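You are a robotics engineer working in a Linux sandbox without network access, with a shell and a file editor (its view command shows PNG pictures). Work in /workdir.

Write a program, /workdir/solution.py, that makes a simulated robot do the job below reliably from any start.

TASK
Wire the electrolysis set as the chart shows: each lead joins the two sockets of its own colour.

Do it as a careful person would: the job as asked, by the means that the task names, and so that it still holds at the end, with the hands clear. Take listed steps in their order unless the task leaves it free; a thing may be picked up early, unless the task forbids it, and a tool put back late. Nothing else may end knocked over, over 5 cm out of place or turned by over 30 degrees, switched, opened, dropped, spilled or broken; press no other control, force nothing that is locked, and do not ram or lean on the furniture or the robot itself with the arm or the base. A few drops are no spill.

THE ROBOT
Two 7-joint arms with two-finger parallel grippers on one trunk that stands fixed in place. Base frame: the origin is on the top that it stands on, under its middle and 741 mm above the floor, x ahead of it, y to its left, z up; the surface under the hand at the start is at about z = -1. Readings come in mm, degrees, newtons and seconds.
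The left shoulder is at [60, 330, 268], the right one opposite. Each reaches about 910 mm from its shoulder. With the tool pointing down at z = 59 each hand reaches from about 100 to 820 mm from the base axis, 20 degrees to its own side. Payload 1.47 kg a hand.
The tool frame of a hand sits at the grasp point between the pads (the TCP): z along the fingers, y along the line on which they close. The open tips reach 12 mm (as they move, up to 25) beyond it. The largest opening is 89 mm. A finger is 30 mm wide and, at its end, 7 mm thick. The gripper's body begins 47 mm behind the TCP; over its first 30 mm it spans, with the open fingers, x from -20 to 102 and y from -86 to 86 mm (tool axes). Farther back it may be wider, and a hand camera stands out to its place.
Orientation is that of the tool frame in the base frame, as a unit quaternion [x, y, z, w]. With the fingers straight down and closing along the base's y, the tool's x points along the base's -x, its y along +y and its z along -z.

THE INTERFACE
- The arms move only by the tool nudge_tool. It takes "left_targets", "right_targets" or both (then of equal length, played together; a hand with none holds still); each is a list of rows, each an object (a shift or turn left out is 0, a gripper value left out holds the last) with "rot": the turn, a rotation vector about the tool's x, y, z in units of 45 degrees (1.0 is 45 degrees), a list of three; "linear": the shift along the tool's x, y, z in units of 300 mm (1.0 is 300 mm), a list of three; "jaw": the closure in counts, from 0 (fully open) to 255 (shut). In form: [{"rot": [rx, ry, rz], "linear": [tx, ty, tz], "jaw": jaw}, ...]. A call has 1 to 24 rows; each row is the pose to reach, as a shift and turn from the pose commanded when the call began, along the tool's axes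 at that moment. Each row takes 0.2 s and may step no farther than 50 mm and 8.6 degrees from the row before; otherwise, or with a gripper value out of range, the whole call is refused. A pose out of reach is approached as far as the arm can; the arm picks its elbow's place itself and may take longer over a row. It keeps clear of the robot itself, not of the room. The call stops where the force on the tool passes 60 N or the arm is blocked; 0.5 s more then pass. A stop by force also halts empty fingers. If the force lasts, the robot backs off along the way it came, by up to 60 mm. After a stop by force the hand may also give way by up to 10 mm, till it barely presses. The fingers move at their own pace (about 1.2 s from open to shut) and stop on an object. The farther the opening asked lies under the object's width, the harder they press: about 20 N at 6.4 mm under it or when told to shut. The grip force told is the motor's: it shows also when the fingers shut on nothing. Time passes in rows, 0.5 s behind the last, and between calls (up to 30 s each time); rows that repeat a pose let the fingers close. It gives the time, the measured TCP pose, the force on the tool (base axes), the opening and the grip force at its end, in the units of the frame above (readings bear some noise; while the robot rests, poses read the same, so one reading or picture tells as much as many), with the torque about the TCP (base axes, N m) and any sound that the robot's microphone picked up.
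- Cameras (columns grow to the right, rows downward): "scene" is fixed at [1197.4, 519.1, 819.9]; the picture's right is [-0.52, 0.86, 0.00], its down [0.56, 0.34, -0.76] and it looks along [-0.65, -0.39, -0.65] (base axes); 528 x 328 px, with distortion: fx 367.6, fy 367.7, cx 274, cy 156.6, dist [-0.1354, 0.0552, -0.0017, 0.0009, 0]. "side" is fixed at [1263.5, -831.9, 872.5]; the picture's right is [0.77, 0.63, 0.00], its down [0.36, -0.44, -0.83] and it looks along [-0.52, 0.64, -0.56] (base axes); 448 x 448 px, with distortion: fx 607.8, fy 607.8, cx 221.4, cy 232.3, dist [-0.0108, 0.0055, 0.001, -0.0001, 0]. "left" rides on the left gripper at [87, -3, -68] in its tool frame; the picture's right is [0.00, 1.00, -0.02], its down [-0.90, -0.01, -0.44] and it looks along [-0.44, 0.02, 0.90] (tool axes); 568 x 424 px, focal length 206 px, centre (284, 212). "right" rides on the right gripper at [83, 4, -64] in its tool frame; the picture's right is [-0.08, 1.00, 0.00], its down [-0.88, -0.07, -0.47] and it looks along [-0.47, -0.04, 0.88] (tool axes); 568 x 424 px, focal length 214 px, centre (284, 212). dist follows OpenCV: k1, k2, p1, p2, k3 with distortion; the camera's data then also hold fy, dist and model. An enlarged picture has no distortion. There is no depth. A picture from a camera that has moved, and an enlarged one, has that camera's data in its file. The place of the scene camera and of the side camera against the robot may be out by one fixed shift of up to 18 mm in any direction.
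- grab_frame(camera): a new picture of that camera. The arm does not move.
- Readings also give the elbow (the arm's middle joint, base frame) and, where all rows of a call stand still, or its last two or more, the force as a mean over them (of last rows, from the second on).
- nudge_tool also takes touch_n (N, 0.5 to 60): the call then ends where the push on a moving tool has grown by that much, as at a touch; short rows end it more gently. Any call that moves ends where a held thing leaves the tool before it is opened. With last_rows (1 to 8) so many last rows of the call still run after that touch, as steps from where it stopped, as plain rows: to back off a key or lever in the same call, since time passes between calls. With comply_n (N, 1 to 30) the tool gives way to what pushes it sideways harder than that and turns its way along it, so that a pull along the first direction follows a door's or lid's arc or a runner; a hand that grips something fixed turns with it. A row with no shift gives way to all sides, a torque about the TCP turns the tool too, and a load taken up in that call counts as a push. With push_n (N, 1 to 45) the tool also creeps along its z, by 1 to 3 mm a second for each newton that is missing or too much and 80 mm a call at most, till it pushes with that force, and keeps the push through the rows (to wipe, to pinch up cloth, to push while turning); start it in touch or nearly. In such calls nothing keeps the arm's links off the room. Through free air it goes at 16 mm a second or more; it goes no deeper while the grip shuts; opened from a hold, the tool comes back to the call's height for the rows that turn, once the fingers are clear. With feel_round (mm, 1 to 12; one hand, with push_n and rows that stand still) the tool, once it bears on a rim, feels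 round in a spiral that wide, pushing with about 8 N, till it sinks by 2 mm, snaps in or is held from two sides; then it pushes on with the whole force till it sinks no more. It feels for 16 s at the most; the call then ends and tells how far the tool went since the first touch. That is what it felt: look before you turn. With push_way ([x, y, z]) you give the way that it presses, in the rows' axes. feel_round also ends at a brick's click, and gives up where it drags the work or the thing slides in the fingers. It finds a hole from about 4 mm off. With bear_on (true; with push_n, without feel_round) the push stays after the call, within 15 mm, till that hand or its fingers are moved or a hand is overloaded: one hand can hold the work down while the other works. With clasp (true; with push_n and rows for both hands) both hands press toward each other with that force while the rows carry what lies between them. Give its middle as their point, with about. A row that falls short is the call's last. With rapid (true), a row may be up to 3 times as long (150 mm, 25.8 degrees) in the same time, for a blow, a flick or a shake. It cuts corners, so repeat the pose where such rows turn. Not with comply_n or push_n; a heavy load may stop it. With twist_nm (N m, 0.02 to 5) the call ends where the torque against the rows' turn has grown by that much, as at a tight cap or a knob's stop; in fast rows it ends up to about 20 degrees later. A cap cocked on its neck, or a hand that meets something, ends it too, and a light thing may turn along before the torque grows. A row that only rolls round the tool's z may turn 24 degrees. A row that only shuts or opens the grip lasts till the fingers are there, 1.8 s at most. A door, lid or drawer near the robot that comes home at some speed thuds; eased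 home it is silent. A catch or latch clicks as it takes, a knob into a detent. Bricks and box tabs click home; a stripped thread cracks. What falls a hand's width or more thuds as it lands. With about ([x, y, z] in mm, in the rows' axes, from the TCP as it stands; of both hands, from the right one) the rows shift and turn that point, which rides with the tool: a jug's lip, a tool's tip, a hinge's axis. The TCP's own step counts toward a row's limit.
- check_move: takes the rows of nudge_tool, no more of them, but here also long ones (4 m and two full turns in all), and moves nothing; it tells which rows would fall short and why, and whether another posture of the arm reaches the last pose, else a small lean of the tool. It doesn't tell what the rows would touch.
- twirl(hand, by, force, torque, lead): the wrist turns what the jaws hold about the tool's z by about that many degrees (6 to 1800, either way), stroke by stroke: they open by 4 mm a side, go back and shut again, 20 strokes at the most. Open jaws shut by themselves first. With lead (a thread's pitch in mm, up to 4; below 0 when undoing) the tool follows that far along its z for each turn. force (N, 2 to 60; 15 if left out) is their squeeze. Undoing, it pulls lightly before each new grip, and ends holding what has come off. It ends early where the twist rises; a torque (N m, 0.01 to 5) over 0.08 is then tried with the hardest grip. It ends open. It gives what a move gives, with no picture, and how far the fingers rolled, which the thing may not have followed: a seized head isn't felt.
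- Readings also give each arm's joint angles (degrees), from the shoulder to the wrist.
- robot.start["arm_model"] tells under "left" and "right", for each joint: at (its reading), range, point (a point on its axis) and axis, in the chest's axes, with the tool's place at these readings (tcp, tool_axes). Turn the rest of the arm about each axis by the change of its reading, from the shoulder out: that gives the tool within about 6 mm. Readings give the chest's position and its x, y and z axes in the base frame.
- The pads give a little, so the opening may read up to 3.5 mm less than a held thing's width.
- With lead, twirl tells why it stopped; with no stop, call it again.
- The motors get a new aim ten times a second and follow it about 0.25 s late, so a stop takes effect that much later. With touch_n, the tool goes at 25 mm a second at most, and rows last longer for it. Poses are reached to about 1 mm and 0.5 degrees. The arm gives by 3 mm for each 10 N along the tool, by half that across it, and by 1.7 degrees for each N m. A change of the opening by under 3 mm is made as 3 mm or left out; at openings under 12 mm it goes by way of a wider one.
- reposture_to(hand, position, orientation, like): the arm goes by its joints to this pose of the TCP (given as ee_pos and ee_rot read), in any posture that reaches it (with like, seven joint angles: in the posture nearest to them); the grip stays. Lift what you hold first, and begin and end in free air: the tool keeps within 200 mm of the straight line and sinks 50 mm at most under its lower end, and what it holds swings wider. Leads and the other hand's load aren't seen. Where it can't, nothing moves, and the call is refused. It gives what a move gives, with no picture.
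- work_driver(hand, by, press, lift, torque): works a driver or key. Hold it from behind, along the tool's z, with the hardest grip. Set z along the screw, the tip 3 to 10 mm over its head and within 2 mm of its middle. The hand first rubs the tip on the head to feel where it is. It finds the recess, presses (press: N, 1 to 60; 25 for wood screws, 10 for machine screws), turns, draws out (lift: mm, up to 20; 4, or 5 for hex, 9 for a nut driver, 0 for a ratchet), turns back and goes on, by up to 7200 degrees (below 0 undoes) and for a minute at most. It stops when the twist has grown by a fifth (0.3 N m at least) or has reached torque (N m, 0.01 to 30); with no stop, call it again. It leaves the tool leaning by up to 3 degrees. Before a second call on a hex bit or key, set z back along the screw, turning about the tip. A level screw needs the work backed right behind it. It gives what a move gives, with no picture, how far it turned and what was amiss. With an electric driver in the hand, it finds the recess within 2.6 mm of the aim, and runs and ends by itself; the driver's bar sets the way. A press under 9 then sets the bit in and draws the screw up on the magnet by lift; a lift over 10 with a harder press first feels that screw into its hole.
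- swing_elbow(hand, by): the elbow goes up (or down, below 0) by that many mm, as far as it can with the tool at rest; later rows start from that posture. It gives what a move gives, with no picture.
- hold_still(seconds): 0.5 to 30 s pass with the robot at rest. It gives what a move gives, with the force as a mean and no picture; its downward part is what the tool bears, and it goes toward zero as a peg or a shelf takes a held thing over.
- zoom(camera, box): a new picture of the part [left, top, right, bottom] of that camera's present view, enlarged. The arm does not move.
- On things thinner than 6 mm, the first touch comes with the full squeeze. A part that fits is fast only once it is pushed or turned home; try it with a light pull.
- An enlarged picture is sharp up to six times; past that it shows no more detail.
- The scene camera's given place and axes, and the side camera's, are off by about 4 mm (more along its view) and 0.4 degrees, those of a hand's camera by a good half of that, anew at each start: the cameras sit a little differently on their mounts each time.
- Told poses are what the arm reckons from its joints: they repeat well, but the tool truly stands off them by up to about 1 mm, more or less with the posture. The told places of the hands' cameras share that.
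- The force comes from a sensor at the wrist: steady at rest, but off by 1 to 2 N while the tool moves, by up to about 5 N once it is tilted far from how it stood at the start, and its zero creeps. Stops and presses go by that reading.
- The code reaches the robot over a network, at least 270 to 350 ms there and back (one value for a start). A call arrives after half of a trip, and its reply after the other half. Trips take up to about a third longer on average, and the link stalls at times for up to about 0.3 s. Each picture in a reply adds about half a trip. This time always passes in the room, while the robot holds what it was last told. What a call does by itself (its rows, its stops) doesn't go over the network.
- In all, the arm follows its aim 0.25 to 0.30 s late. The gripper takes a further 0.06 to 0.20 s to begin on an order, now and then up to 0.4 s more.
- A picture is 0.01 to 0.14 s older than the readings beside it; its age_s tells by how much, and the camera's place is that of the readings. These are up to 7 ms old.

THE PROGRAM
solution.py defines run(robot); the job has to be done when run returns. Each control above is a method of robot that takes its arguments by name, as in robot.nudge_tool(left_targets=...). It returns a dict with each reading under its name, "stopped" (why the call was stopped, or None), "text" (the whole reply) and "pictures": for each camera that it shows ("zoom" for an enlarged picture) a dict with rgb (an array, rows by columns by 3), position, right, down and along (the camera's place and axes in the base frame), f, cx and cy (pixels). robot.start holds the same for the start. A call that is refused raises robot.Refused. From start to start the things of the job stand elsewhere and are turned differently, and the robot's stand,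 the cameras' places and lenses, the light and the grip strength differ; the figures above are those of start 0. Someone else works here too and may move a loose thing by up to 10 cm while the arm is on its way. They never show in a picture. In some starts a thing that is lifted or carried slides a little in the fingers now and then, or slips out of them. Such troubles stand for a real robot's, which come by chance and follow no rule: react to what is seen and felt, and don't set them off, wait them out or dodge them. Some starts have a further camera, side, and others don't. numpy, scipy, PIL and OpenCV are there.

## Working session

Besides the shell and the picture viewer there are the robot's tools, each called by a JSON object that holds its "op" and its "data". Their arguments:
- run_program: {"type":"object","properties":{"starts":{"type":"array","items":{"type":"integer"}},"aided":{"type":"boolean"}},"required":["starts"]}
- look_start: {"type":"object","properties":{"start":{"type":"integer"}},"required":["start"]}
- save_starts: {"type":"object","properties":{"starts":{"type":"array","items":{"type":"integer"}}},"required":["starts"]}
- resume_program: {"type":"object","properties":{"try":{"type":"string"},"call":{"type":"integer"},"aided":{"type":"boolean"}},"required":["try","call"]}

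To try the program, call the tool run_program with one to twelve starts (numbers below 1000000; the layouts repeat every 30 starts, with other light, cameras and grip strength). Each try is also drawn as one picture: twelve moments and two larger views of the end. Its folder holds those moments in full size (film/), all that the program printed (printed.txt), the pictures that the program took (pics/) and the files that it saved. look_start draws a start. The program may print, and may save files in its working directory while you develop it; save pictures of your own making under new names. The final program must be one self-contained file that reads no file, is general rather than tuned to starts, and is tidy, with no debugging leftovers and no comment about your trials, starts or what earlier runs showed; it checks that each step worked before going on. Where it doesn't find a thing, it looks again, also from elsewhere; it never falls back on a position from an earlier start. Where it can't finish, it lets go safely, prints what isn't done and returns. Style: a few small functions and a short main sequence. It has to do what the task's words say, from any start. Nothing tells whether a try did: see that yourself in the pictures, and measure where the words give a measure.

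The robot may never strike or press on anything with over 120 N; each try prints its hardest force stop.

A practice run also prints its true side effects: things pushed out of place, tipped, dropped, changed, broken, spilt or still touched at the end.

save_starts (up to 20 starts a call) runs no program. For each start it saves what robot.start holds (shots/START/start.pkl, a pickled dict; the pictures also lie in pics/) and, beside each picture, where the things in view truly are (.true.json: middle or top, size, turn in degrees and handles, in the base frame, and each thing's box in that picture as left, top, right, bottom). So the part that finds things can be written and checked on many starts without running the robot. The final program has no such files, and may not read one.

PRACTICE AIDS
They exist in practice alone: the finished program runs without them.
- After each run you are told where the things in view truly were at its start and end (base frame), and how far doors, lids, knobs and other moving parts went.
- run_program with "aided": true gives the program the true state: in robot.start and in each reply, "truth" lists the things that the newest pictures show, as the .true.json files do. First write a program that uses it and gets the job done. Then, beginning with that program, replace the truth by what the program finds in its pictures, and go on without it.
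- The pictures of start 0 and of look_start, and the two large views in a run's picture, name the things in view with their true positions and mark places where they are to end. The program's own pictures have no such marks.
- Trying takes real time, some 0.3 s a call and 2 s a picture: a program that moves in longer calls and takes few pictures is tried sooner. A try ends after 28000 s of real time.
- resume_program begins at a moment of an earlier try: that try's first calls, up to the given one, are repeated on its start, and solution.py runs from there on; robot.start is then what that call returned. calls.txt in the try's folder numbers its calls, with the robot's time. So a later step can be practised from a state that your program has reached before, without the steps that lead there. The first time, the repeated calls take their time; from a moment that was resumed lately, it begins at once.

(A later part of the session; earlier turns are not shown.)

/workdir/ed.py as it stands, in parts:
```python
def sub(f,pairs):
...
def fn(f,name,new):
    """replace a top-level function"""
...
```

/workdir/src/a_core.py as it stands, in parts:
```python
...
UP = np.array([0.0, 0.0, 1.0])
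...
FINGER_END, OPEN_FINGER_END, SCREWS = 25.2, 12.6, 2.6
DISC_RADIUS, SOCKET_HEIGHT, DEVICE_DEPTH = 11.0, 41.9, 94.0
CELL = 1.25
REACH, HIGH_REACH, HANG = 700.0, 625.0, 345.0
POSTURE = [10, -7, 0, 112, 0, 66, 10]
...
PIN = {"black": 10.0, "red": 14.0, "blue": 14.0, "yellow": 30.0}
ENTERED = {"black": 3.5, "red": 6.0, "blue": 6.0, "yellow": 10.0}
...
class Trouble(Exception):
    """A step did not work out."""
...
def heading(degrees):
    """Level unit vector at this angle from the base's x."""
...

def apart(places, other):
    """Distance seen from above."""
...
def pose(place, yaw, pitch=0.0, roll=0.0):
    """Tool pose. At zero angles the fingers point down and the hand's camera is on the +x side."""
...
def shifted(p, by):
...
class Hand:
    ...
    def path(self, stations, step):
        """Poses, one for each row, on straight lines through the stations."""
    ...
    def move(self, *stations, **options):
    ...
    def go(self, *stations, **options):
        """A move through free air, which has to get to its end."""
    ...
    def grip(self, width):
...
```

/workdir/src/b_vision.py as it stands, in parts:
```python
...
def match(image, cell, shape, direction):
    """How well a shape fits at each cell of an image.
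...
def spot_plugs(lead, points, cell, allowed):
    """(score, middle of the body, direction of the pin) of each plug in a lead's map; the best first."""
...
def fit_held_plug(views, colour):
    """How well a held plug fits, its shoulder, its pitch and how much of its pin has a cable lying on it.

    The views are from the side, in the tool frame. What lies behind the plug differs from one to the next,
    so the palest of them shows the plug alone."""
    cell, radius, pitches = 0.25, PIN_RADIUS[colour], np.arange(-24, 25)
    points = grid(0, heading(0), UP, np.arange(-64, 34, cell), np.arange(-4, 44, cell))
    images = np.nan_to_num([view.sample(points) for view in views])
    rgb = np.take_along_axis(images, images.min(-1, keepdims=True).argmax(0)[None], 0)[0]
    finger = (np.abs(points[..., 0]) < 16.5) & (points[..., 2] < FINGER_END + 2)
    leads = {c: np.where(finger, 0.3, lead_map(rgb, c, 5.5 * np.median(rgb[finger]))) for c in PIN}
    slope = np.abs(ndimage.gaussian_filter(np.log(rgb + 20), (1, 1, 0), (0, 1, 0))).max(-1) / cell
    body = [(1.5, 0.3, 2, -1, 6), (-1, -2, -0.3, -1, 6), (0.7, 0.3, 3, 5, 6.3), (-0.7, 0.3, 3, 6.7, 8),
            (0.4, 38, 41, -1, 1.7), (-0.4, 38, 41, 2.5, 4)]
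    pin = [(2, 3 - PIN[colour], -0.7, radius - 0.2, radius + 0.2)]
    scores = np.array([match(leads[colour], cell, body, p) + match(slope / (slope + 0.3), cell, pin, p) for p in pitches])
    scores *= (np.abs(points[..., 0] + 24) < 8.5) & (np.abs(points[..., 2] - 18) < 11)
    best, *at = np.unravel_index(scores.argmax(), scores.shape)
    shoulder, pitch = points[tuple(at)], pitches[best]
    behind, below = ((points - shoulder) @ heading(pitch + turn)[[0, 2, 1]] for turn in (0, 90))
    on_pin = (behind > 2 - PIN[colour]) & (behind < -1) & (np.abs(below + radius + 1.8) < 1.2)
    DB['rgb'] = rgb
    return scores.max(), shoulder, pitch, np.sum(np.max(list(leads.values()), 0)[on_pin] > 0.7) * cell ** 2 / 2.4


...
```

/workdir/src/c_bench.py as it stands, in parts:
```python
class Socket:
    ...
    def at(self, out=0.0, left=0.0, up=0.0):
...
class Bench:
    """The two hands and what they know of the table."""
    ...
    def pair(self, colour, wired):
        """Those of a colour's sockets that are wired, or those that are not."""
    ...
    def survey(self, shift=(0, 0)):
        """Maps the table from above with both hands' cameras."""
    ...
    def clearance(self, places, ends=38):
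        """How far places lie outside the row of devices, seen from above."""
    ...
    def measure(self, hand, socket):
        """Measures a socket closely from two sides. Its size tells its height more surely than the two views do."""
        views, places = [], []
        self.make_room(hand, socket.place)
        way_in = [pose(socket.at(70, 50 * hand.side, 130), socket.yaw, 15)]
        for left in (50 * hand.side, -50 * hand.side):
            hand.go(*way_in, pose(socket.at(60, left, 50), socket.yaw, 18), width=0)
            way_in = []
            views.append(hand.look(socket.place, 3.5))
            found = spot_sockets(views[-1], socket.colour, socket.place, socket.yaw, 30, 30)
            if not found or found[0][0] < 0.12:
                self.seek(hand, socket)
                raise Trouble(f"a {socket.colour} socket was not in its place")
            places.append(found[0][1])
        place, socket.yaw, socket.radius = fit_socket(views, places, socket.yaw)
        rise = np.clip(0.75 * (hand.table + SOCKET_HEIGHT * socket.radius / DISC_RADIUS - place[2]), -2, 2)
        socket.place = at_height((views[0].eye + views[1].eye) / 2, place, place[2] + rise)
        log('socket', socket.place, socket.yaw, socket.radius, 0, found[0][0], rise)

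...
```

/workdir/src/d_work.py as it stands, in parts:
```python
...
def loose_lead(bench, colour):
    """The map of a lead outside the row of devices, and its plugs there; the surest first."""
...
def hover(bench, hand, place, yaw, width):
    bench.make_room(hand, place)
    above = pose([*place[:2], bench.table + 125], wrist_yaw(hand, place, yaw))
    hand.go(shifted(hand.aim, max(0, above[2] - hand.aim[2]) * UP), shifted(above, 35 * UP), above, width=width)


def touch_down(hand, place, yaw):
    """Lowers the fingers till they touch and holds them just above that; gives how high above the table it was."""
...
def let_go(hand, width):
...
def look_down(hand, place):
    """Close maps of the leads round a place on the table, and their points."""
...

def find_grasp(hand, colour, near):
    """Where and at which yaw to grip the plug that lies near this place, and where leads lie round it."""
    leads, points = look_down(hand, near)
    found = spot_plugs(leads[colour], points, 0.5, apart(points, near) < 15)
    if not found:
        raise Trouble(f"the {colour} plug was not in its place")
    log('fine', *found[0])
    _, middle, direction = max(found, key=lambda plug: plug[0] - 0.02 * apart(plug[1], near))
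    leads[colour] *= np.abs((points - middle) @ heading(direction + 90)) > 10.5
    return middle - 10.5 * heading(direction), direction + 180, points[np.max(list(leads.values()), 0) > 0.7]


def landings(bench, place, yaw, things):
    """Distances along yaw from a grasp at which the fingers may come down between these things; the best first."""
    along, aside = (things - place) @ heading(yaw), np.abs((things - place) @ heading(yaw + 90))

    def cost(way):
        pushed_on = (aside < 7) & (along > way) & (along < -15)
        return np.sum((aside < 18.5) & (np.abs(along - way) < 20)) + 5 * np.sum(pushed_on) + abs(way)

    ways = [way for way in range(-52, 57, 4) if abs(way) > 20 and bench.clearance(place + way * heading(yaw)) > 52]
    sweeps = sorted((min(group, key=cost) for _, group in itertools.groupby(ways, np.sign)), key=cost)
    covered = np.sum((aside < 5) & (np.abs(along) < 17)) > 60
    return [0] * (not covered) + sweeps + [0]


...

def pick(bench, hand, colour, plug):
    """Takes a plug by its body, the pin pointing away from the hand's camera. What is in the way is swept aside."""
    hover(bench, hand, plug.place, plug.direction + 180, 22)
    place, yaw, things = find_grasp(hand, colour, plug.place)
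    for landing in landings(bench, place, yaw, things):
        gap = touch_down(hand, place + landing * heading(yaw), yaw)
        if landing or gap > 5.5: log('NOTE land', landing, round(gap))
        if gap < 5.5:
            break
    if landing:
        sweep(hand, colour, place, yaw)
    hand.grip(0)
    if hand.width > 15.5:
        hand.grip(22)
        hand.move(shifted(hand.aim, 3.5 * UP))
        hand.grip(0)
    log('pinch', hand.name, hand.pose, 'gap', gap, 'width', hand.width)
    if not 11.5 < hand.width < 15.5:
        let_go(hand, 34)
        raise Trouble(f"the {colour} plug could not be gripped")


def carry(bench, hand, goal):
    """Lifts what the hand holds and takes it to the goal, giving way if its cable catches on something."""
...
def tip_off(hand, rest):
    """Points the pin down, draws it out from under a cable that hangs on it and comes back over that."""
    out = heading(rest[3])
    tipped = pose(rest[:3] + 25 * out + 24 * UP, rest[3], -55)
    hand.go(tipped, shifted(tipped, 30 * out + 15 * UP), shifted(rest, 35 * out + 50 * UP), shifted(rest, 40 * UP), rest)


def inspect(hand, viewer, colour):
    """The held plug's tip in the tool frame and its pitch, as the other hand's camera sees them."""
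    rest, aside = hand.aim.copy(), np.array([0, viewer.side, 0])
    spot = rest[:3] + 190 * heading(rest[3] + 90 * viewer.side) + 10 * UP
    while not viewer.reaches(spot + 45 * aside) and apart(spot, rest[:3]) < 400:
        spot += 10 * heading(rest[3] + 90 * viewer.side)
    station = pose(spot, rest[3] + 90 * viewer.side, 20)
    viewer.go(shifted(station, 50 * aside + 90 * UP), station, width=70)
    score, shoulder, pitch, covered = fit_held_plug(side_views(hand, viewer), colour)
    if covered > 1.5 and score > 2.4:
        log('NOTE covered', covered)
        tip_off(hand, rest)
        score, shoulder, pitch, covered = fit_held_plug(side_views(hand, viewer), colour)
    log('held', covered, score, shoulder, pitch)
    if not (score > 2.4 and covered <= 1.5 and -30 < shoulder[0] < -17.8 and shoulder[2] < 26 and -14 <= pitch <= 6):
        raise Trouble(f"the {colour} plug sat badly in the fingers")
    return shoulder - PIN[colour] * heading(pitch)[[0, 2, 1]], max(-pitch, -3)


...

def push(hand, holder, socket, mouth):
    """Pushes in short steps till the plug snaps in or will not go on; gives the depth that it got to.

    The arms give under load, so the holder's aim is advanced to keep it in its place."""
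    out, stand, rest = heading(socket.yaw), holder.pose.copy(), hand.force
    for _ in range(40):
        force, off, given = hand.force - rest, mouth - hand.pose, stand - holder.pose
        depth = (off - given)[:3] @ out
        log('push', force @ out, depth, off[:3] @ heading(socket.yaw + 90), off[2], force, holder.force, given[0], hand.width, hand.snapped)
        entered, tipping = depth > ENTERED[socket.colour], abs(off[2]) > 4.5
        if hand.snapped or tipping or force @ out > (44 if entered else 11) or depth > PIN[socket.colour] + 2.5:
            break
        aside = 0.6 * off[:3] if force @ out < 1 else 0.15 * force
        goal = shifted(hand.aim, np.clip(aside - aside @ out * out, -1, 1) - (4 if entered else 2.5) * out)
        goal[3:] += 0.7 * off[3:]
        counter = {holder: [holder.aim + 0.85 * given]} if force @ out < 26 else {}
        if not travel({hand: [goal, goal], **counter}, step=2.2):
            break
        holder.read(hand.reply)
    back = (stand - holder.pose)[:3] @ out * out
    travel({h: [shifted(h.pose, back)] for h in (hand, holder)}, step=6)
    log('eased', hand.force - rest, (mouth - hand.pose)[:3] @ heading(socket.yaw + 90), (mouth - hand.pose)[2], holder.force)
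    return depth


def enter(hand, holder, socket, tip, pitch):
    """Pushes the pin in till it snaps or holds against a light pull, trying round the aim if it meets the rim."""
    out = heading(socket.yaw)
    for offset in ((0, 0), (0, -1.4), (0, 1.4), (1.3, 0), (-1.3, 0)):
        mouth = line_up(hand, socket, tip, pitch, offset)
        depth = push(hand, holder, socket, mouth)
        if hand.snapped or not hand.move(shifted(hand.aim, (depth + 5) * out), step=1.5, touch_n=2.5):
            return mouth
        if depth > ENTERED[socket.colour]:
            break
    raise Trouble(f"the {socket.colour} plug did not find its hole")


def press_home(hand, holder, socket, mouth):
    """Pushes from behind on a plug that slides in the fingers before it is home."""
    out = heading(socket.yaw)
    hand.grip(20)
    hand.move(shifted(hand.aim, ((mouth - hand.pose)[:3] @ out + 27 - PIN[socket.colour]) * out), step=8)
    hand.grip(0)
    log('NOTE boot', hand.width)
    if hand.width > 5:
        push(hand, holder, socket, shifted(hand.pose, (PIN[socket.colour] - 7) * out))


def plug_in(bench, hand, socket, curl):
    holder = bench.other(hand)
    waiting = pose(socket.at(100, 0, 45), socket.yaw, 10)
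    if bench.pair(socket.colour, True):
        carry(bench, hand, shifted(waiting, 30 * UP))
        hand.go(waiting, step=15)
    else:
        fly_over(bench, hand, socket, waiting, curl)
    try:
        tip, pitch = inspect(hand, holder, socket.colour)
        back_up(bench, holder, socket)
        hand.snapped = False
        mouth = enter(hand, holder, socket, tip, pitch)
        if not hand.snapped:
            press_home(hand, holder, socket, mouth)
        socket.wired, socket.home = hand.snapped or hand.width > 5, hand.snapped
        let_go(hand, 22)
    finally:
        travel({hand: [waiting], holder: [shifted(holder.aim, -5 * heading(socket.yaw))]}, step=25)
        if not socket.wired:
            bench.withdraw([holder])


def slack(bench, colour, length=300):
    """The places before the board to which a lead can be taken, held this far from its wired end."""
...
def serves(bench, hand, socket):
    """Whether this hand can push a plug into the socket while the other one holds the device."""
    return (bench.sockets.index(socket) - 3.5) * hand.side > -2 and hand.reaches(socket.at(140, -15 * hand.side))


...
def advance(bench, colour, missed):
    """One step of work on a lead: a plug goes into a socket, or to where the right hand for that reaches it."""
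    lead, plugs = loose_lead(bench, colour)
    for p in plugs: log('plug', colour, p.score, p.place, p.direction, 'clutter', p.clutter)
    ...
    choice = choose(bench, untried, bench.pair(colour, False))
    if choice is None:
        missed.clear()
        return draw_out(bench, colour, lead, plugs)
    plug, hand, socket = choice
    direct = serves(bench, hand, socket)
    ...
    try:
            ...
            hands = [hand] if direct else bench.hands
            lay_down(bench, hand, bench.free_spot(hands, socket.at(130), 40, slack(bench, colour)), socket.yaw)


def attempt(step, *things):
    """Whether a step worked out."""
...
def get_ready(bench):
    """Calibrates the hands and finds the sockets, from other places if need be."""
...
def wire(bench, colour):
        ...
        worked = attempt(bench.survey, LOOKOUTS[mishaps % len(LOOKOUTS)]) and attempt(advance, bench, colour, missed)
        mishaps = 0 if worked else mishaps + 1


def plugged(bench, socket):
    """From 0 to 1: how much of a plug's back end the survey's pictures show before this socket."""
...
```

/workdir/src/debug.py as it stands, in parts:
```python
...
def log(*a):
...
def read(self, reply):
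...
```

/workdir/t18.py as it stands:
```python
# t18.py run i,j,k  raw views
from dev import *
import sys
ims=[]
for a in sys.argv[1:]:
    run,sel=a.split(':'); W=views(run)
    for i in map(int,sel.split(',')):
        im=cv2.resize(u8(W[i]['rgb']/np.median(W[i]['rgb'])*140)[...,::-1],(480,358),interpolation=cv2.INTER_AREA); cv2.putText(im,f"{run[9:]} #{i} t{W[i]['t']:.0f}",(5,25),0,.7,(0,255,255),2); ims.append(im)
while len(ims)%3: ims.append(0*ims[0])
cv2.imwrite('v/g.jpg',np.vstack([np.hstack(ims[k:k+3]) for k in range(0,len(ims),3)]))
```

View /workdir/v/g.jpg

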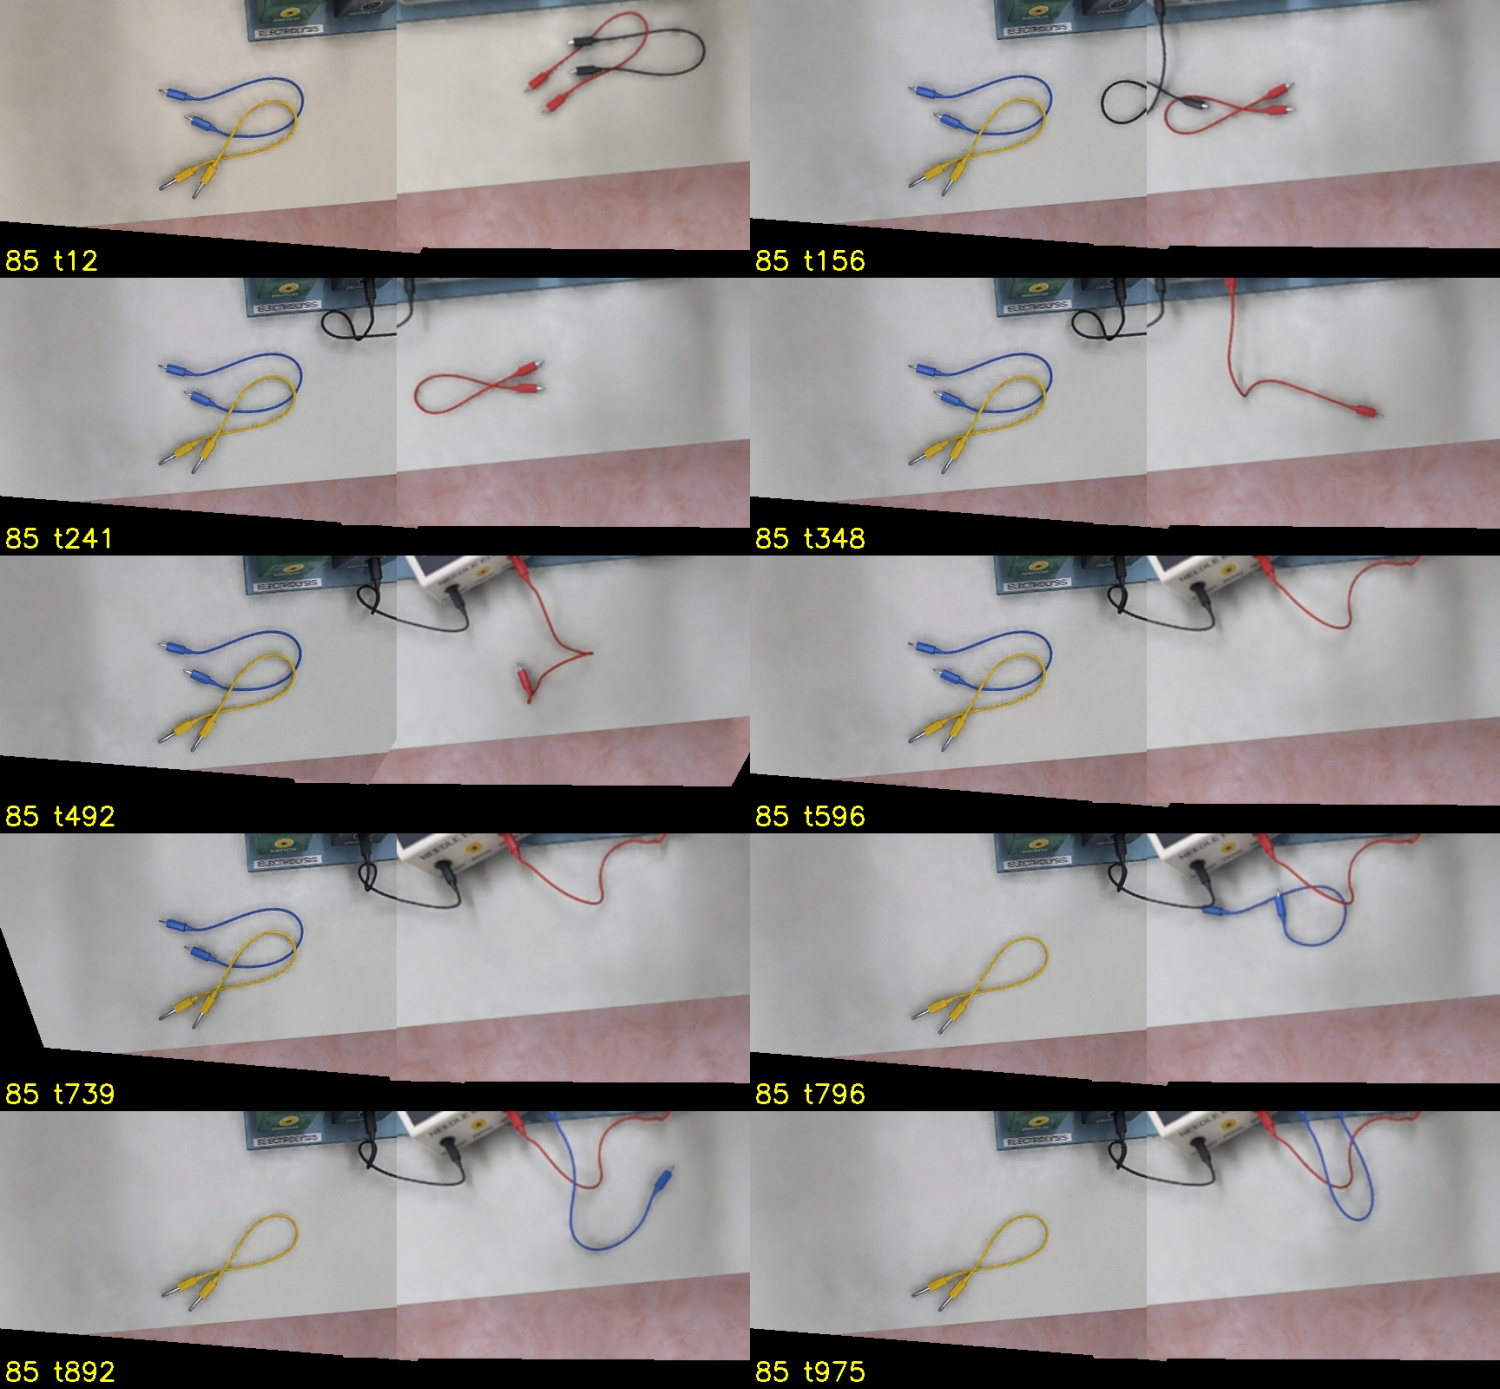

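```bash
cd /workdir && python3 sm.py -a 032_start85 | sed 's/stopped in row [^]]*\]/]/g' | cut -c1-200 | sed -n 20,23p; grep "view" runs/032_start75/log.txt | awk '$1>=160 && $1<=290{printf "%s:%s:%s ",$1,$3,$4}'; grep " socket " runs/032_start75/log.txt | head -3; grep "look_down" runs/032_start85/log.txt | awk '$1>=975{printf "%s:%s ",$1,$3}'; python3 t18.py 032_start75:$(grep "view" runs/032_start75/log.txt | awk '$1>=200 && $1<=240{printf "%s,",$3}' | sed 's/,$//') 032_start85:$(grep "look_down" runs/032_start85/log.txt | awk '$1>=975 && $1<1160{printf "%s,",$3}' | sed 's/,$//')
```

```text
1027 yel r3 (685,-354) [land 0 14 land 48 4 lost] gap4 w6 [T: the yellow plug could not be gripped]
1074 yel r0 (690,-381) [land 0 14 land 56 4 lost] gap4 w0 [T: the yellow plug could not be gripped]
1112 yel r0 (715,-424) [land 0 14 land 52 4 lost] gap4 w4 [>> heard: thud, thud, thud] [T: the yellow plug could not be gripped] [T: the yellow lead was not found] [T: the yellow lead was not found] [
1185 DRAW red l (666,261) gap0 w0 [T: the red cable could not be gripped]
164:19:measure 166:20:measure 172:21:look_down 198:22:side_views 200:23:side_views 201:24:side_views 219:25:line_up 233:26:line_up 271:27:survey 271:28:survey 275:29:measure 277:30:measure 281:31:look_down    68 socket [ 444.8 -107.7   35.4] 3.54 11.3 0 0.91 -0.2
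  166 socket [ 448.2 -198.2   36.2] 3.99 11.28 0 0.91 -1.26
  277 socket [421.4 231.1  35.3] 3.79 11.27 0 0.51 -0.15
986:104 1002:105 1044:114 1059:115 1085:120 1101:121 1124:126 1138:127 1192:144 1215:147 1238:150 1259:153 1282:156 1306:159 1328:162 1350:165 1372:168 1392:171 
```

View /workdir/v/g.jpg

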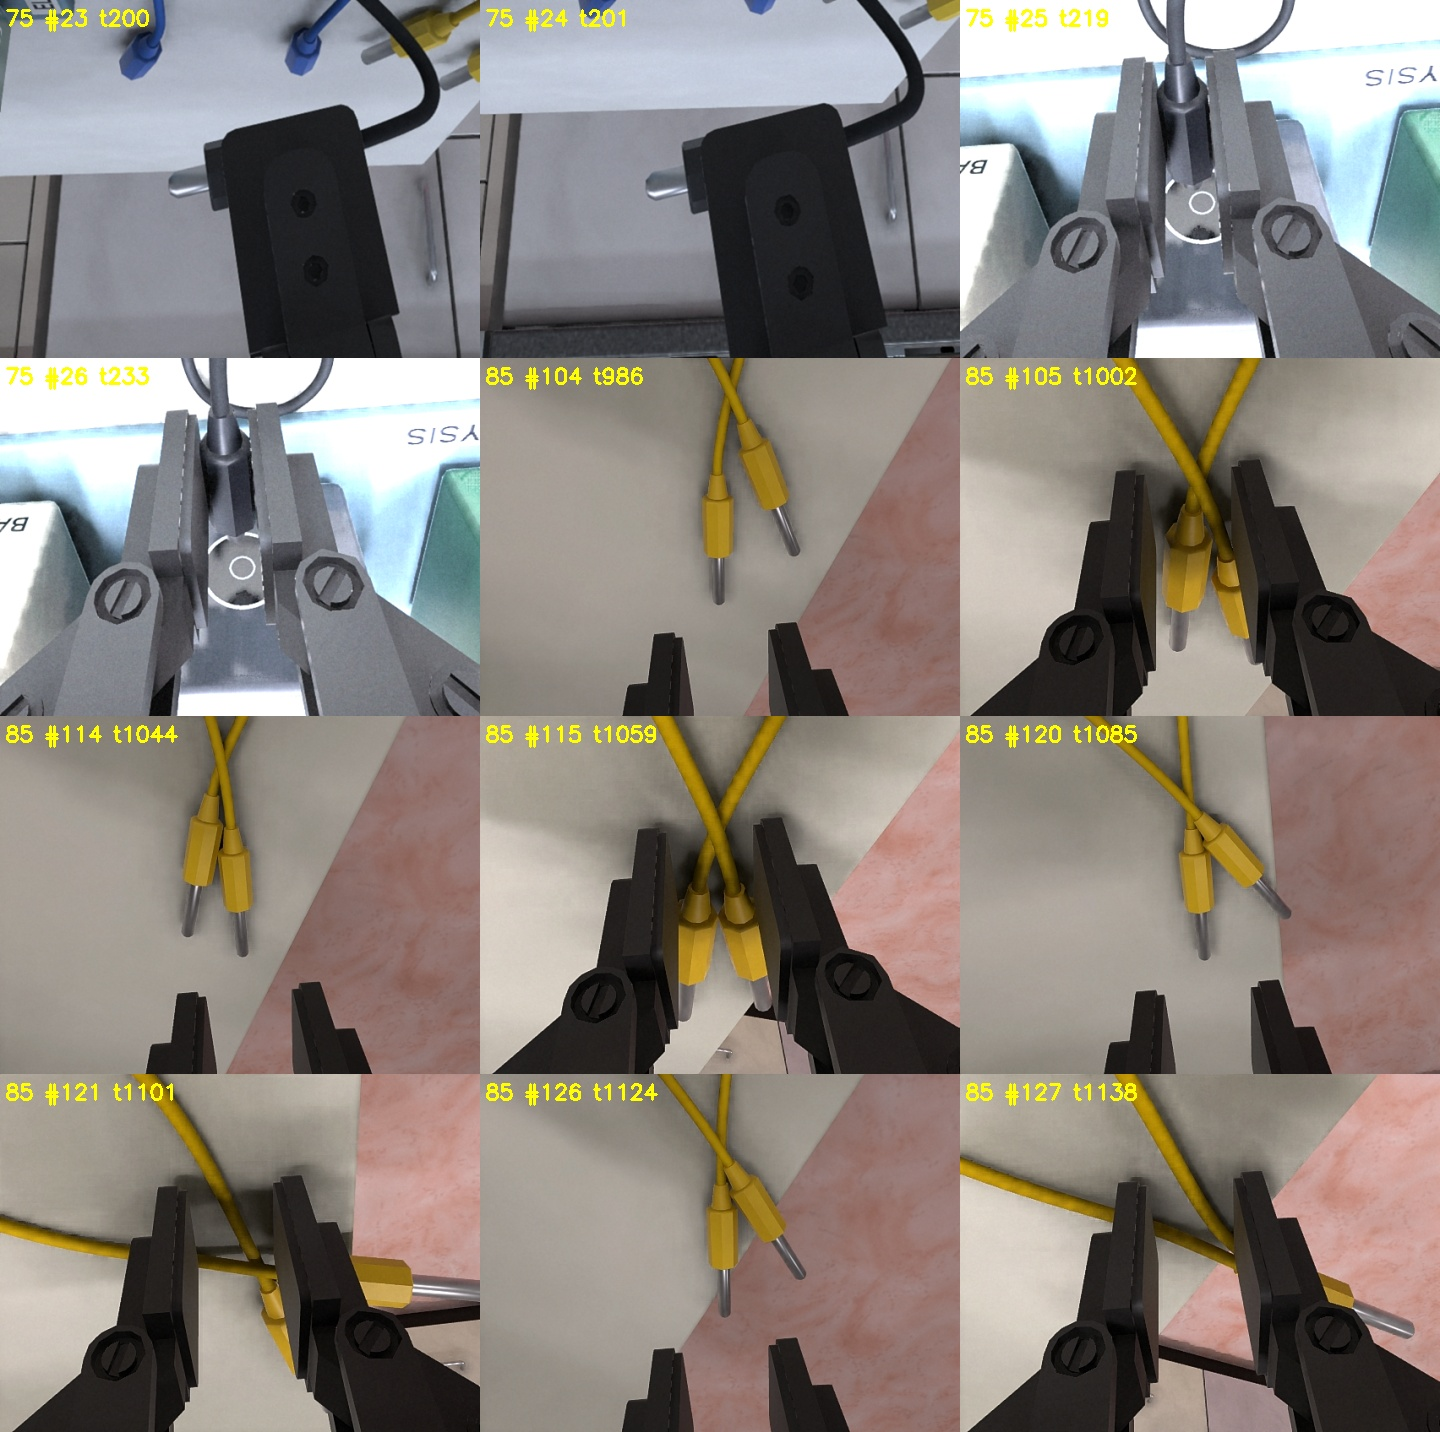

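```bash
cd /workdir && python3 sm.py -a '02[5-9]*' '032*' > /tmp/all.txt; python3 - <<'E'
import re,numpy as np,collections,glob
d=collections.defaultdict(list); miss=[]
for l in open('/tmp/all.txt'):
    if l.startswith('=='): run=l.split()[1]; continue
    m=re.search(r'^\d+ (\w\w\w) ([lr])\d.*?held\((\S+?),(\S+?),.*? P\((\S+)mm,(\d+)N(,S)?\) e\((\S+),(\S+)\)',l)
    if m:
        if m[7]: d[m[1],m[2]].append((float(m[8]),float(m[9])))
        elif float(m[5])<5: miss.append((run,m[1],m[2]))
for k,v in sorted(d.items()): print(k,len(v),np.mean(v,0).round(2),np.std(v,0).round(2))
print(miss)
for f in sorted(glob.glob('runs/029*/log.txt')+glob.glob('runs/032*/log.txt')):
    out={'left':[],'right':[]}
    for l in open(f):
        if ' PLAN ' in l: h=l.split()[3]
        m=re.search(r' socket \[ *\S+ +\S+ +(\S+) *\] \S+ (\S+) \S+ \S+ (\S+)',l)
        if m: out[h].append((float(m[1]),float(m[3])))
    cal=re.findall(r'calibrated .*\] (\S+)',open(f).read())
    print(f[14:16],*[f"{h[0]} z{np.mean(v,0)[0]:.1f} h{np.mean(v,0)[0]-float(c):.1f} rise{np.mean(v,0)[1]:+.1f}" for (h,v),c in zip(out.items(),cal)],sep=' | ')
E
```

```text
('bla', 'l') 18 [0.33 0.41] [0.33 0.58]
('bla', 'r') 35 [1.36 0.43] [0.83 0.56]
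('blu', 'l') 32 [-0.51  0.37] [0.66 0.63]
('blu', 'r') 23 [0.14 0.57] [0.5  0.56]
('red', 'l') 52 [-0.46  0.32] [0.65 0.5 ]
('red', 'r') 5 [0.16 0.32] [0.36 0.63]
('yel', 'l') 1 [0.1 0.7] [0. 0.]
('yel', 'r') 49 [1.16 0.47] [0.9  0.64]
[('025_start26', 'bla', 'r'), ('025_start26', 'bla', 'r'), ('025_start26', 'blu', 'r'), ('025_start26', 'blu', 'r'), ('026_start7', 'bla', 'r'), ('029_start40', 'bla', 'r'), ('029_start40', 'bla', 'r'), ('029_start40', 'yel', 'r'), ('032_start63', 'red', 'l'), ('032_start64', 'blu', 'l'), ('032_start75', 'bla', 'r')]
40 | l z40.2 h43.1 rise+1.0 | r z41.4 h43.6 rise-1.4
41 | l z32.6 h42.8 rise+0.7 | r z32.7 h42.6 rise+0.5
44 | l z31.7 h40.9 rise-0.2 | r z32.7 h41.0 rise+0.6
48 | l z37.9 h43.6 rise+0.4 | r z38.4 h43.8 rise+0.1
52 | l z35.5 h43.5 rise+0.7 | r z35.2 h43.6 rise+0.2
54 | l z39.1 h42.4 rise+0.2 | r z39.2 h42.6 rise+0.0
59 | l z37.1 h43.0 rise+0.2 | r z38.2 h43.5 rise-1.2
69 | l z34.9 h42.5 rise+0.9 | r z34.5 h42.8 rise+0.7
61 | l z40.4 h42.6 rise+0.4 | r z39.2 h42.5 rise+0.3
63 | l z36.8 h41.6 rise+0.1 | r z36.2 h41.7 rise+0.9
64 | l z34.3 h40.8 rise+0.7 | r z34.2 h41.6 rise-0.9
66 | l z39.4 h42.8 rise+0.6 | r z39.1 h42.8 rise+0.6
68 | l z32.6 h41.6 rise-0.4 | r z33.6 h41.5 rise+0.3
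75 | l z35.3 h43.0 rise+0.2 | r z36.2 h43.4 rise-1.3
76 | l z34.1 h42.3 rise-0.1 | r z34.5 h42.3 rise+0.2
79 | l z32.5 h41.6 rise+1.1 | r z32.9 h41.8 rise+0.4
80 | l z32.4 h42.8 rise-1.8 | r z32.6 h42.4 rise+0.1
81 | l z41.1 h43.6 rise+0.5 | r z41.1 h43.5 rise+0.2
83 | l z39.2 h43.9 rise+0.4 | r z40.1 h43.9 rise+0.4
85 | l z34.6 h42.5 rise+0.2 | r z34.8 h42.7 rise+0.5
```

```bash
cd /workdir && rm -rf src_v7 && cp -r src src_v7 && cat > /tmp/e.py <<'E'
import sys; sys.path.insert(0,'/workdir')
from ed import *
f='src/d_work.py'
sub('src/a_core.py',[('11.0, 41.9, 94.0','11.0, 41.5, 94.0')])
sub('src/c_bench.py',[('np.clip(0.75 * (hand.table','np.clip(0.85 * (hand.table'),('- place[2]), -2, 2)','- place[2]), -3, 3)')])
fn(f,'landings',''); fn(f,'sweep','''
def spread(hand):
    """Wipes aside what the fingers stand on, by opening them under a light push."""
    hand.move(shifted(hand.aim, -2.5 * UP))
    hand.grip(44)
    hand.move(pose([*hand.aim[:2], hand.table + FINGER_END + 25], hand.aim[3]))
''')
fn(f,'find_grasp','''
def find_grasp(hand, colour, near):
    """The middle and direction of the plug that lies near this place, seen from close above."""
    leads, points = look_down(hand, near)
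    found = spot_plugs(leads.pop(colour), points, 0.5, apart(points, near) < 15)
    if not found:
        raise Trouble(f"the {colour} plug was not in its place")
    log('fine', *found[0])
    _, middle, direction = max(found, key=lambda plug: plug[0] - 0.02 * apart(plug[1], near))
    ahead, aside = ((points - middle) @ heading(direction + turn) for turn in (0, 90))
    on_plug = (np.abs(ahead + GRASP_OFFSET) < 17) & (np.abs(aside) < 5)
    if np.sum(np.max(list(leads.values()), 0)[on_plug] > 0.7) > 60:
        raise Trouble(f"a cable lay on the {colour} plug")
    return middle, direction
''')
fn(f,'pick','''
def pick(bench, hand, colour, plug):
    """Takes a plug by its body, the pin pointing away from the hand's camera. What is in the way is wiped aside."""
    middle, direction = plug.place, plug.direction
    for wipes in range(3):
        if wipes:
            log('NOTE spread', round(gap))
            spread(hand)
        hover(bench, hand, middle, direction + 180, 22)
        middle, direction = find_grasp(hand, colour, middle)
        gap = touch_down(hand, middle - GRASP_OFFSET * heading(direction), direction + 180)
        if gap < 2.2:
            break
    hand.grip(0)
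    if hand.width > 15.5:
        hand.grip(22)
        hand.move(shifted(hand.aim, 3.5 * UP))
        hand.grip(0)
    log('pinch', hand.name, hand.pose, 'gap', gap, 'width', hand.width)
    if not 11.5 < hand.width < 15.5:
        let_go(hand, 34)
        raise Trouble(f"the {colour} plug could not be gripped")
''')
sub('src/a_core.py',[('CELL = 1.25\n','GRASP_OFFSET = 10.5\nCELL = 1.25\n')])
sub(f,[('''    hand.go(shifted(hand.aim, max(0, above[2] - hand.aim[2]) * UP), shifted(above, 35 * UP), above, width=width)
''','''    clear = pose([*hand.aim[:2], max(above[2], hand.aim[2])], hand.aim[3])
    hand.go(clear, shifted(above, 35 * UP), above, width=width)
'''),
('shoulder[2] < 26','shoulder[2] < 22.7'),
('def push(hand, holder, socket, mouth):','def push(hand, holder, socket, mouth, entered=False):'),
('entered, tipping = depth > ENTERED','entered, tipping = entered or depth > ENTERED'),
('''touch_n=2.5):
            return mouth
''','''touch_n=2.5):
            if depth <= ENTERED[socket.colour]:
                push(hand, holder, socket, mouth, entered=True)
            return mouth
'''),
('''        socket.wired, socket.home = hand.snapped or hand.width > 5, hand.snapped
''','''        if not hand.snapped and pull_out(hand, socket, mouth):
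            raise Trouble(f"the {socket.colour} plug did not go home")
        socket.wired, socket.home = True, hand.snapped
'''),
('socket.at(140, -15 * hand.side)','socket.at(143, -25 * hand.side)'),
('''    if choice is None:
''','''    if choice is None or len(missed) > 2:
'''),
('''slack(bench, colour)), socket.yaw)
''','''slack(bench, colour)), socket.yaw)
    missed.clear()
'''),
('''        mishaps = 0 if worked else mishaps + 1
''','''        mishaps = 0 if worked else mishaps + 1
        if not all(socket.home for socket in bench.pair(colour, True)):
            attempt(review, bench)
'''),
('''    hand.go(tipped, shifted(tipped, 30 * out + 15 * UP), shifted(rest, 35 * out + 50 * UP), shifted(rest, 40 * UP), rest)
''','''    way_back = shifted(rest, 35 * out + 50 * UP), shifted(rest, 40 * UP), rest
    hand.go(tipped, shifted(tipped, 30 * out + 15 * UP), *way_back)
'''),
])
fn(f,'press_home','''
def grip_anew(hand, mouth, depth):
    """Slides the fingers along a plug that sticks in its socket, to this depth past the mouth pose."""
    out = heading(mouth[3])
    goal = shifted(hand.aim, ((mouth - hand.pose)[:3] @ out - depth) * out + (mouth[2] - hand.aim[2]) * UP)
    hand.grip(20)
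    hand.move(goal, step=5, touch_n=5)
    hand.grip(0)


def press_home(hand, holder, socket, mouth):
    """Pushes from behind on a plug that slides in the fingers before it is home."""
    grip_anew(hand, mouth, PIN[socket.colour] - 27)
    log('NOTE boot', hand.width)
    if hand.width > 5:
        push(hand, holder, socket, shifted(hand.pose, (PIN[socket.colour] - 9) * heading(socket.yaw)), entered=True)


def pull_out(hand, socket, mouth):
    """Takes a plug that will not go home by its body again and pulls lightly; True if it came out."""
    grip_anew(hand, mouth, PIN[socket.colour] - 7)
    log('NOTE pull', hand.width)
    return hand.move(shifted(hand.aim, 40 * heading(socket.yaw)), step=3, touch_n=4) and hand.width > 11.5
''')
sub('src/b_vision.py',[('''    scores = np.array([match(leads[colour], cell, body, p) + match(slope / (slope + 0.3), cell, pin, p) for p in pitches])
''','''    edges = slope / (slope + 0.3)
    scores = np.array([match(leads[colour], cell, body, p) + match(edges, cell, pin, p) for p in pitches])
''')])
E
python3 /tmp/e.py && python3 smoke.py 025_start12
cat > /tmp/x_pick.py <<'E'


def run(robot):
    bench = Bench(robot); get_ready(bench)
    for colour in PIN:
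        bench.survey()
        plugs = [p for p in loose_lead(bench, colour)[1][:2] if bench.clearance(p.place) > 50]
        if not plugs: continue
        plug = max(plugs, key=lambda p: p.clutter); hand = min(bench.hands, key=lambda h: apart(plug.place, h.shoulder))
        if plug.clutter < 0.04: continue
        log('PLAN', colour, hand.name, int(plug.clutter * 100), plug.place, True)
        if attempt(pick, bench, hand, colour, plug): let_go(hand, 24)
    bench.survey()
E
sh mk.sh /tmp/x_pick.py; grep -n "left the tool" src/debug.py | cut -c1-250
```

```text
PLAN black left 2 [542.5  161.25  -0.6 ] True
TROUBLE the black plug sat badly in the fingers
Setback: the black plug sat badly in the fingers
False [False, False, False, False, False, False, False, False]
DRAW red left [688.75 107.5   -0.6 ] 32.03389352527454 160.6564212399662 [593.75  33.75  -7.6 ] False
True
21:    if st and ('changed' not in st or self.pose[2] > 52 and 1 < self.width < 20 and self.pose[0] > 520): log('  >>', self.name, self.pose.round(), st[-0:][:0] + ('left the tool' if 'left the tool' in st else 'touch' if 'changed' in st else st[20:9
```

{"op": "run_program", "data": {"starts": [85,5,44,63,12]}}

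```text
start 85: the program ran to its end; ended at 161 s after 90 calls; force stops 0; side effects: none; picture: runs/033_start85/film.png
truly, at the start (base frame, mm): red lead middle [483.0, 264.0, -4.0]; red plug middle [561.0, 193.0, -1.0], turned -136.0 degrees; red plug middle [530.0, 167.0, -1.0], turned 39.0 degrees; yellow lead middle [601.0, -239.0, -2.0]; yellow plug middle [663.0, -344.0, -1.0], turned -12.0 degrees; yellow plug middle [665.0, -306.0, -1.0], turned 100.0 degrees; blue lead middle [558.0, -233.0, -4.0]; blue plug middle [583.0, -314.0, -1.0], turned 158.0 degrees; blue plug middle [542.0, -350.0, -1.0], turned -15.0 degrees; black lead middle [486.0, 338.0, -4.0]; black plug middle [513.0, 237.0, -1.0], turned 11.0 degrees; black plug middle [473.0, 233.0, 3.0], turned -96.0 degrees; hand electrode middle [351.0, 234.0, 39.0], turned 95.0 degrees; electrolysis unit middle [366.0, 70.0, 44.0], turned 95.0 degrees; needle dock middle [341.0, 340.0, 62.0], turned 95.0 degrees; wiring chart middle [183.0, 9.0, 122.0], turned 92.0 degrees
truly, at the end (base frame, mm): red lead middle [491.0, 264.0, -4.0]; red plug middle [570.0, 188.0, -1.0], turned -142.0 degrees; red plug middle [530.0, 167.0, -1.0], turned 39.0 degrees; yellow lead middle [597.0, -246.0, -1.0]; yellow plug middle [654.0, -357.0, -1.0], turned -145.0 degrees; yellow plug middle [665.0, -306.0, -1.0], turned 107.0 degrees; blue lead middle [558.0, -233.0, -4.0]; blue plug middle [583.0, -314.0, -1.0], turned 158.0 degrees; blue plug middle [542.0, -350.0, -1.0], turned -15.0 degrees; black lead middle [489.0, 338.0, -4.0]; black plug middle [514.0, 238.0, -1.0], turned 162.0 degrees; black plug middle [472.0, 233.0, 3.0], turned -124.0 degrees; foot switch middle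 [392.0, -200.0, 34.0], turned 95.0 degrees; hand electrode middle [351.0, 234.0, 39.0], turned 95.0 degrees; electrolysis unit middle [366.0, 70.0, 44.0], turned 95.0 degrees; needle dock middle [341.0, 340.0, 62.0], turned 95.0 degrees

start 5: the program ran to its end; ended at 107 s after 65 calls; force stops 0; side effects: none; picture: runs/033_start5/film.png
truly, at the start (base frame, mm): red lead middle [690.0, 204.0, 0.0]; red plug middle [692.0, 108.0, 2.0], turned -23.0 degrees; red plug middle [635.0, 101.0, 2.0], turned -19.0 degrees; yellow lead middle [671.0, -392.0, -1.0]; yellow plug middle [689.0, -493.0, 2.0], turned 179.0 degrees; yellow plug middle [631.0, -512.0, 2.0], turned -68.0 degrees; blue lead middle [557.0, -393.0, 0.0]; blue plug middle [571.0, -508.0, 2.0], turned 180.0 degrees; blue plug middle [488.0, -477.0, 2.0], turned -21.0 degrees; black lead middle [531.0, 176.0, 0.0]; black plug middle [539.0, 72.0, 3.0], turned 49.0 degrees; black plug middle [551.0, 84.0, 2.0], turned -143.0 degrees; battery block middle [415.0, -241.0, 35.0], turned 90.0 degrees; hand electrode middle [418.0, 76.0, 41.0], turned 90.0 degrees; wiring chart middle [218.0, -52.0, 124.0], turned 89.0 degrees; needle dock middle [419.0, 180.0, 63.0], turned 90.0 degrees
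truly, at the end (base frame, mm): red lead middle [690.0, 204.0, 0.0]; red plug middle [692.0, 108.0, 2.0], turned -23.0 degrees; red plug middle [635.0, 101.0, 2.0], turned -19.0 degrees; yellow lead middle [671.0, -392.0, -1.0]; yellow plug middle [689.0, -493.0, 2.0], turned 179.0 degrees; yellow plug middle [631.0, -512.0, 2.0], turned -68.0 degrees; blue lead middle [557.0, -393.0, 0.0]; blue plug middle [571.0, -508.0, 2.0], turned 180.0 degrees; blue plug middle [488.0, -477.0, 2.0], turned -21.0 degrees; black lead middle [534.0, 176.0, 0.0]; black plug middle [539.0, 74.0, 3.0], turned 96.0 degrees; black plug middle [556.0, 84.0, 2.0], turned -138.0 degrees; battery block middle [415.0, -241.0, 35.0], turned 90.0 degrees; needle dock middle [419.0, 180.0, 63.0], turned 90.0 degrees; foot switch middle [415.0, -345.0, 36.0], turned 90.0 degrees; hand electrode middle [418.0, 76.0, 41.0], turned 90.0 degrees
truly, parts that move: teal mailer left front ear turns from 90 (shut) to 0 (open) degrees: -0 at the start, -0 to -0 on the way, -0 at the end
Setback: the black plug could not be gripped

start 44: the program ran to its end; ended at 108 s after 64 calls; force stops 0; side effects: none; picture: runs/033_start44/film.png
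truly, at the start (base frame, mm): red lead middle [671.0, 230.0, -5.0]; red plug middle [640.0, 119.0, -3.0], turned 157.0 degrees; red plug middle [598.0, 162.0, -3.0], turned -31.0 degrees; yellow lead middle [679.0, -294.0, -6.0]; yellow plug middle [633.0, -410.0, -2.0], turned -44.0 degrees; yellow plug middle [627.0, -374.0, -2.0], turned -26.0 degrees; blue lead middle [507.0, -266.0, -4.0]; blue plug middle [479.0, -375.0, -2.0], turned 126.0 degrees; blue plug middle [497.0, -350.0, -2.0], turned -164.0 degrees; black lead middle [611.0, 324.0, -6.0]; black plug middle [594.0, 206.0, -2.0], turned -31.0 degrees; black plug middle [542.0, 259.0, -2.0], turned 172.0 degrees; battery block middle [403.0, -126.0, 31.0], turned 92.0 degrees; foot switch middle [406.0, -233.0, 31.0], turned 92.0 degrees; hand electrode middle [391.0, 204.0, 36.0], turned 92.0 degrees; electrolysis unit middle [397.0, 39.0, 41.0], turned 92.0 degrees
truly, at the end (base frame, mm): red lead middle [671.0, 230.0, -5.0]; red plug middle [640.0, 119.0, -3.0], turned 157.0 degrees; red plug middle [598.0, 162.0, -3.0], turned -31.0 degrees; yellow lead middle [679.0, -294.0, -6.0]; yellow plug middle [633.0, -410.0, -2.0], turned -44.0 degrees; yellow plug middle [627.0, -374.0, -2.0], turned -26.0 degrees; blue lead middle [504.0, -269.0, -4.0]; blue plug middle [469.0, -375.0, -2.0], turned 144.0 degrees; blue plug middle [496.0, -355.0, -2.0], turned -76.0 degrees; black lead middle [611.0, 324.0, -6.0]; black plug middle [594.0, 206.0, -2.0], turned -31.0 degrees; black plug middle [542.0, 259.0, -2.0], turned 172.0 degrees; foot switch middle [406.0, -233.0, 31.0], turned 92.0 degrees; hand electrode middle [391.0, 204.0, 36.0], turned 92.0 degrees; needle dock middle [387.0,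 311.0, 58.0], turned 92.0 degrees; battery block middle [403.0, -126.0, 31.0], turned 92.0 degrees

start 63: the program ran to its end; ended at 67 s after 39 calls; force stops 0; side effects: none; picture: runs/033_start63/film.png
truly, at the start (base frame, mm): red lead middle [656.0, 296.0, 0.0]; red plug middle [662.0, 192.0, 2.0], turned 14.0 degrees; red plug middle [688.0, 205.0, 2.0], turned 16.0 degrees; yellow lead middle [691.0, -269.0, -2.0]; yellow plug middle [695.0, -401.0, 2.0], turned -156.0 degrees; yellow plug middle [640.0, -355.0, 2.0], turned -23.0 degrees; blue lead middle [557.0, -253.0, -1.0]; blue plug middle [526.0, -354.0, 2.0], turned 154.0 degrees; blue plug middle [490.0, -335.0, 2.0], turned -29.0 degrees; black lead middle [576.0, 269.0, -2.0]; black plug middle [618.0, 181.0, 2.0], turned -172.0 degrees; black plug middle [568.0, 156.0, 2.0], turned -143.0 degrees; wiring chart middle [219.0, -91.0, 121.0], turned 85.0 degrees; battery block middle [416.0, -129.0, 35.0], turned 92.0 degrees; foot switch middle [419.0, -234.0, 36.0], turned 92.0 degrees; hand electrode middle [407.0, 195.0, 41.0], turned 92.0 degrees
truly, at the end (base frame, mm): red lead middle [656.0, 296.0, 0.0]; red plug middle [662.0, 192.0, 2.0], turned 14.0 degrees; red plug middle [688.0, 205.0, 2.0], turned 16.0 degrees; yellow lead middle [691.0, -269.0, -2.0]; yellow plug middle [695.0, -401.0, 2.0], turned -156.0 degrees; yellow plug middle [640.0, -355.0, 2.0], turned -23.0 degrees; blue lead middle [557.0, -253.0, -1.0]; blue plug middle [526.0, -354.0, 2.0], turned 154.0 degrees; blue plug middle [490.0, -335.0, 2.0], turned -29.0 degrees; black lead middle [576.0, 269.0, -2.0]; black plug middle [618.0, 181.0, 2.0], turned -172.0 degrees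; black plug middle [568.0, 156.0, 2.0], turned -143.0 degrees; foot switch middle [419.0, -234.0, 36.0], turned 92.0 degrees; hand electrode middle [407.0, 195.0, 41.0], turned 92.0 degrees; needle dock middle [404.0, 300.0, 63.0], turned 92.0 degrees; battery block middle [416.0, -129.0, 35.0], turned 92.0 degrees

start 12: the program ran to its end; ended at 100 s after 59 calls; force stops 0; side effects: none; picture: runs/033_start12/film.png
truly, at the start (base frame, mm): red lead middle [743.0, 97.0, -20.0]; red plug middle [668.0, -5.0, -1.0], turned 139.0 degrees; red plug middle [645.0, 106.0, -1.0], turned 95.0 degrees; yellow lead middle [625.0, -354.0, -4.0]; yellow plug middle [581.0, -471.0, -1.0], turned -89.0 degrees; yellow plug middle [578.0, -438.0, -1.0], turned -16.0 degrees; blue lead middle [485.0, -291.0, -3.0]; blue plug middle [499.0, -394.0, -1.0], turned -177.0 degrees; blue plug middle [458.0, -395.0, -1.0], turned 0.0 degrees; black lead middle [616.0, 225.0, -4.0]; black plug middle [552.0, 138.0, -1.0], turned -144.0 degrees; black plug middle [543.0, 164.0, -1.0], turned -40.0 degrees; battery block middle [386.0, -185.0, 34.0], turned 88.0 degrees; foot switch middle [382.0, -286.0, 34.0], turned 88.0 degrees; electrolysis unit middle [391.0, -28.0, 44.0], turned 88.0 degrees; electrolysis board middle [396.0, -28.0, -4.0], turned 88.0 degrees
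truly, at the end (base frame, mm): red lead middle [743.0, 97.0, -20.0]; red plug middle [668.0, -5.0, -1.0], turned 139.0 degrees; red plug middle [645.0, 106.0, -1.0], turned 95.0 degrees; yellow lead middle [625.0, -354.0, -4.0]; yellow plug middle [581.0, -471.0, -1.0], turned -89.0 degrees; yellow plug middle [578.0, -438.0, -1.0], turned -16.0 degrees; blue lead middle [485.0, -291.0, -3.0]; blue plug middle [499.0, -394.0, -1.0], turned -177.0 degrees; blue plug middle [458.0, -395.0, -1.0], turned 0.0 degrees; black lead middle [617.0, 225.0, -4.0]; black plug middle [552.0, 138.0, -1.0], turned -83.0 degrees; black plug middle [533.0, 172.0, -1.0], turned -54.0 degrees; needle dock middle [399.0, 230.0, 62.0], turned 88.0 degrees; foot switch middle [382.0, -286.0, 34.0], turned 88.0 degrees; hand electrode middle [395.0, 128.0, 39.0], turned 88.0 degrees; battery block middle [386.0, -185.0, 34.0], turned 88.0 degrees
Setback: a cable lay on the yellow plug
```

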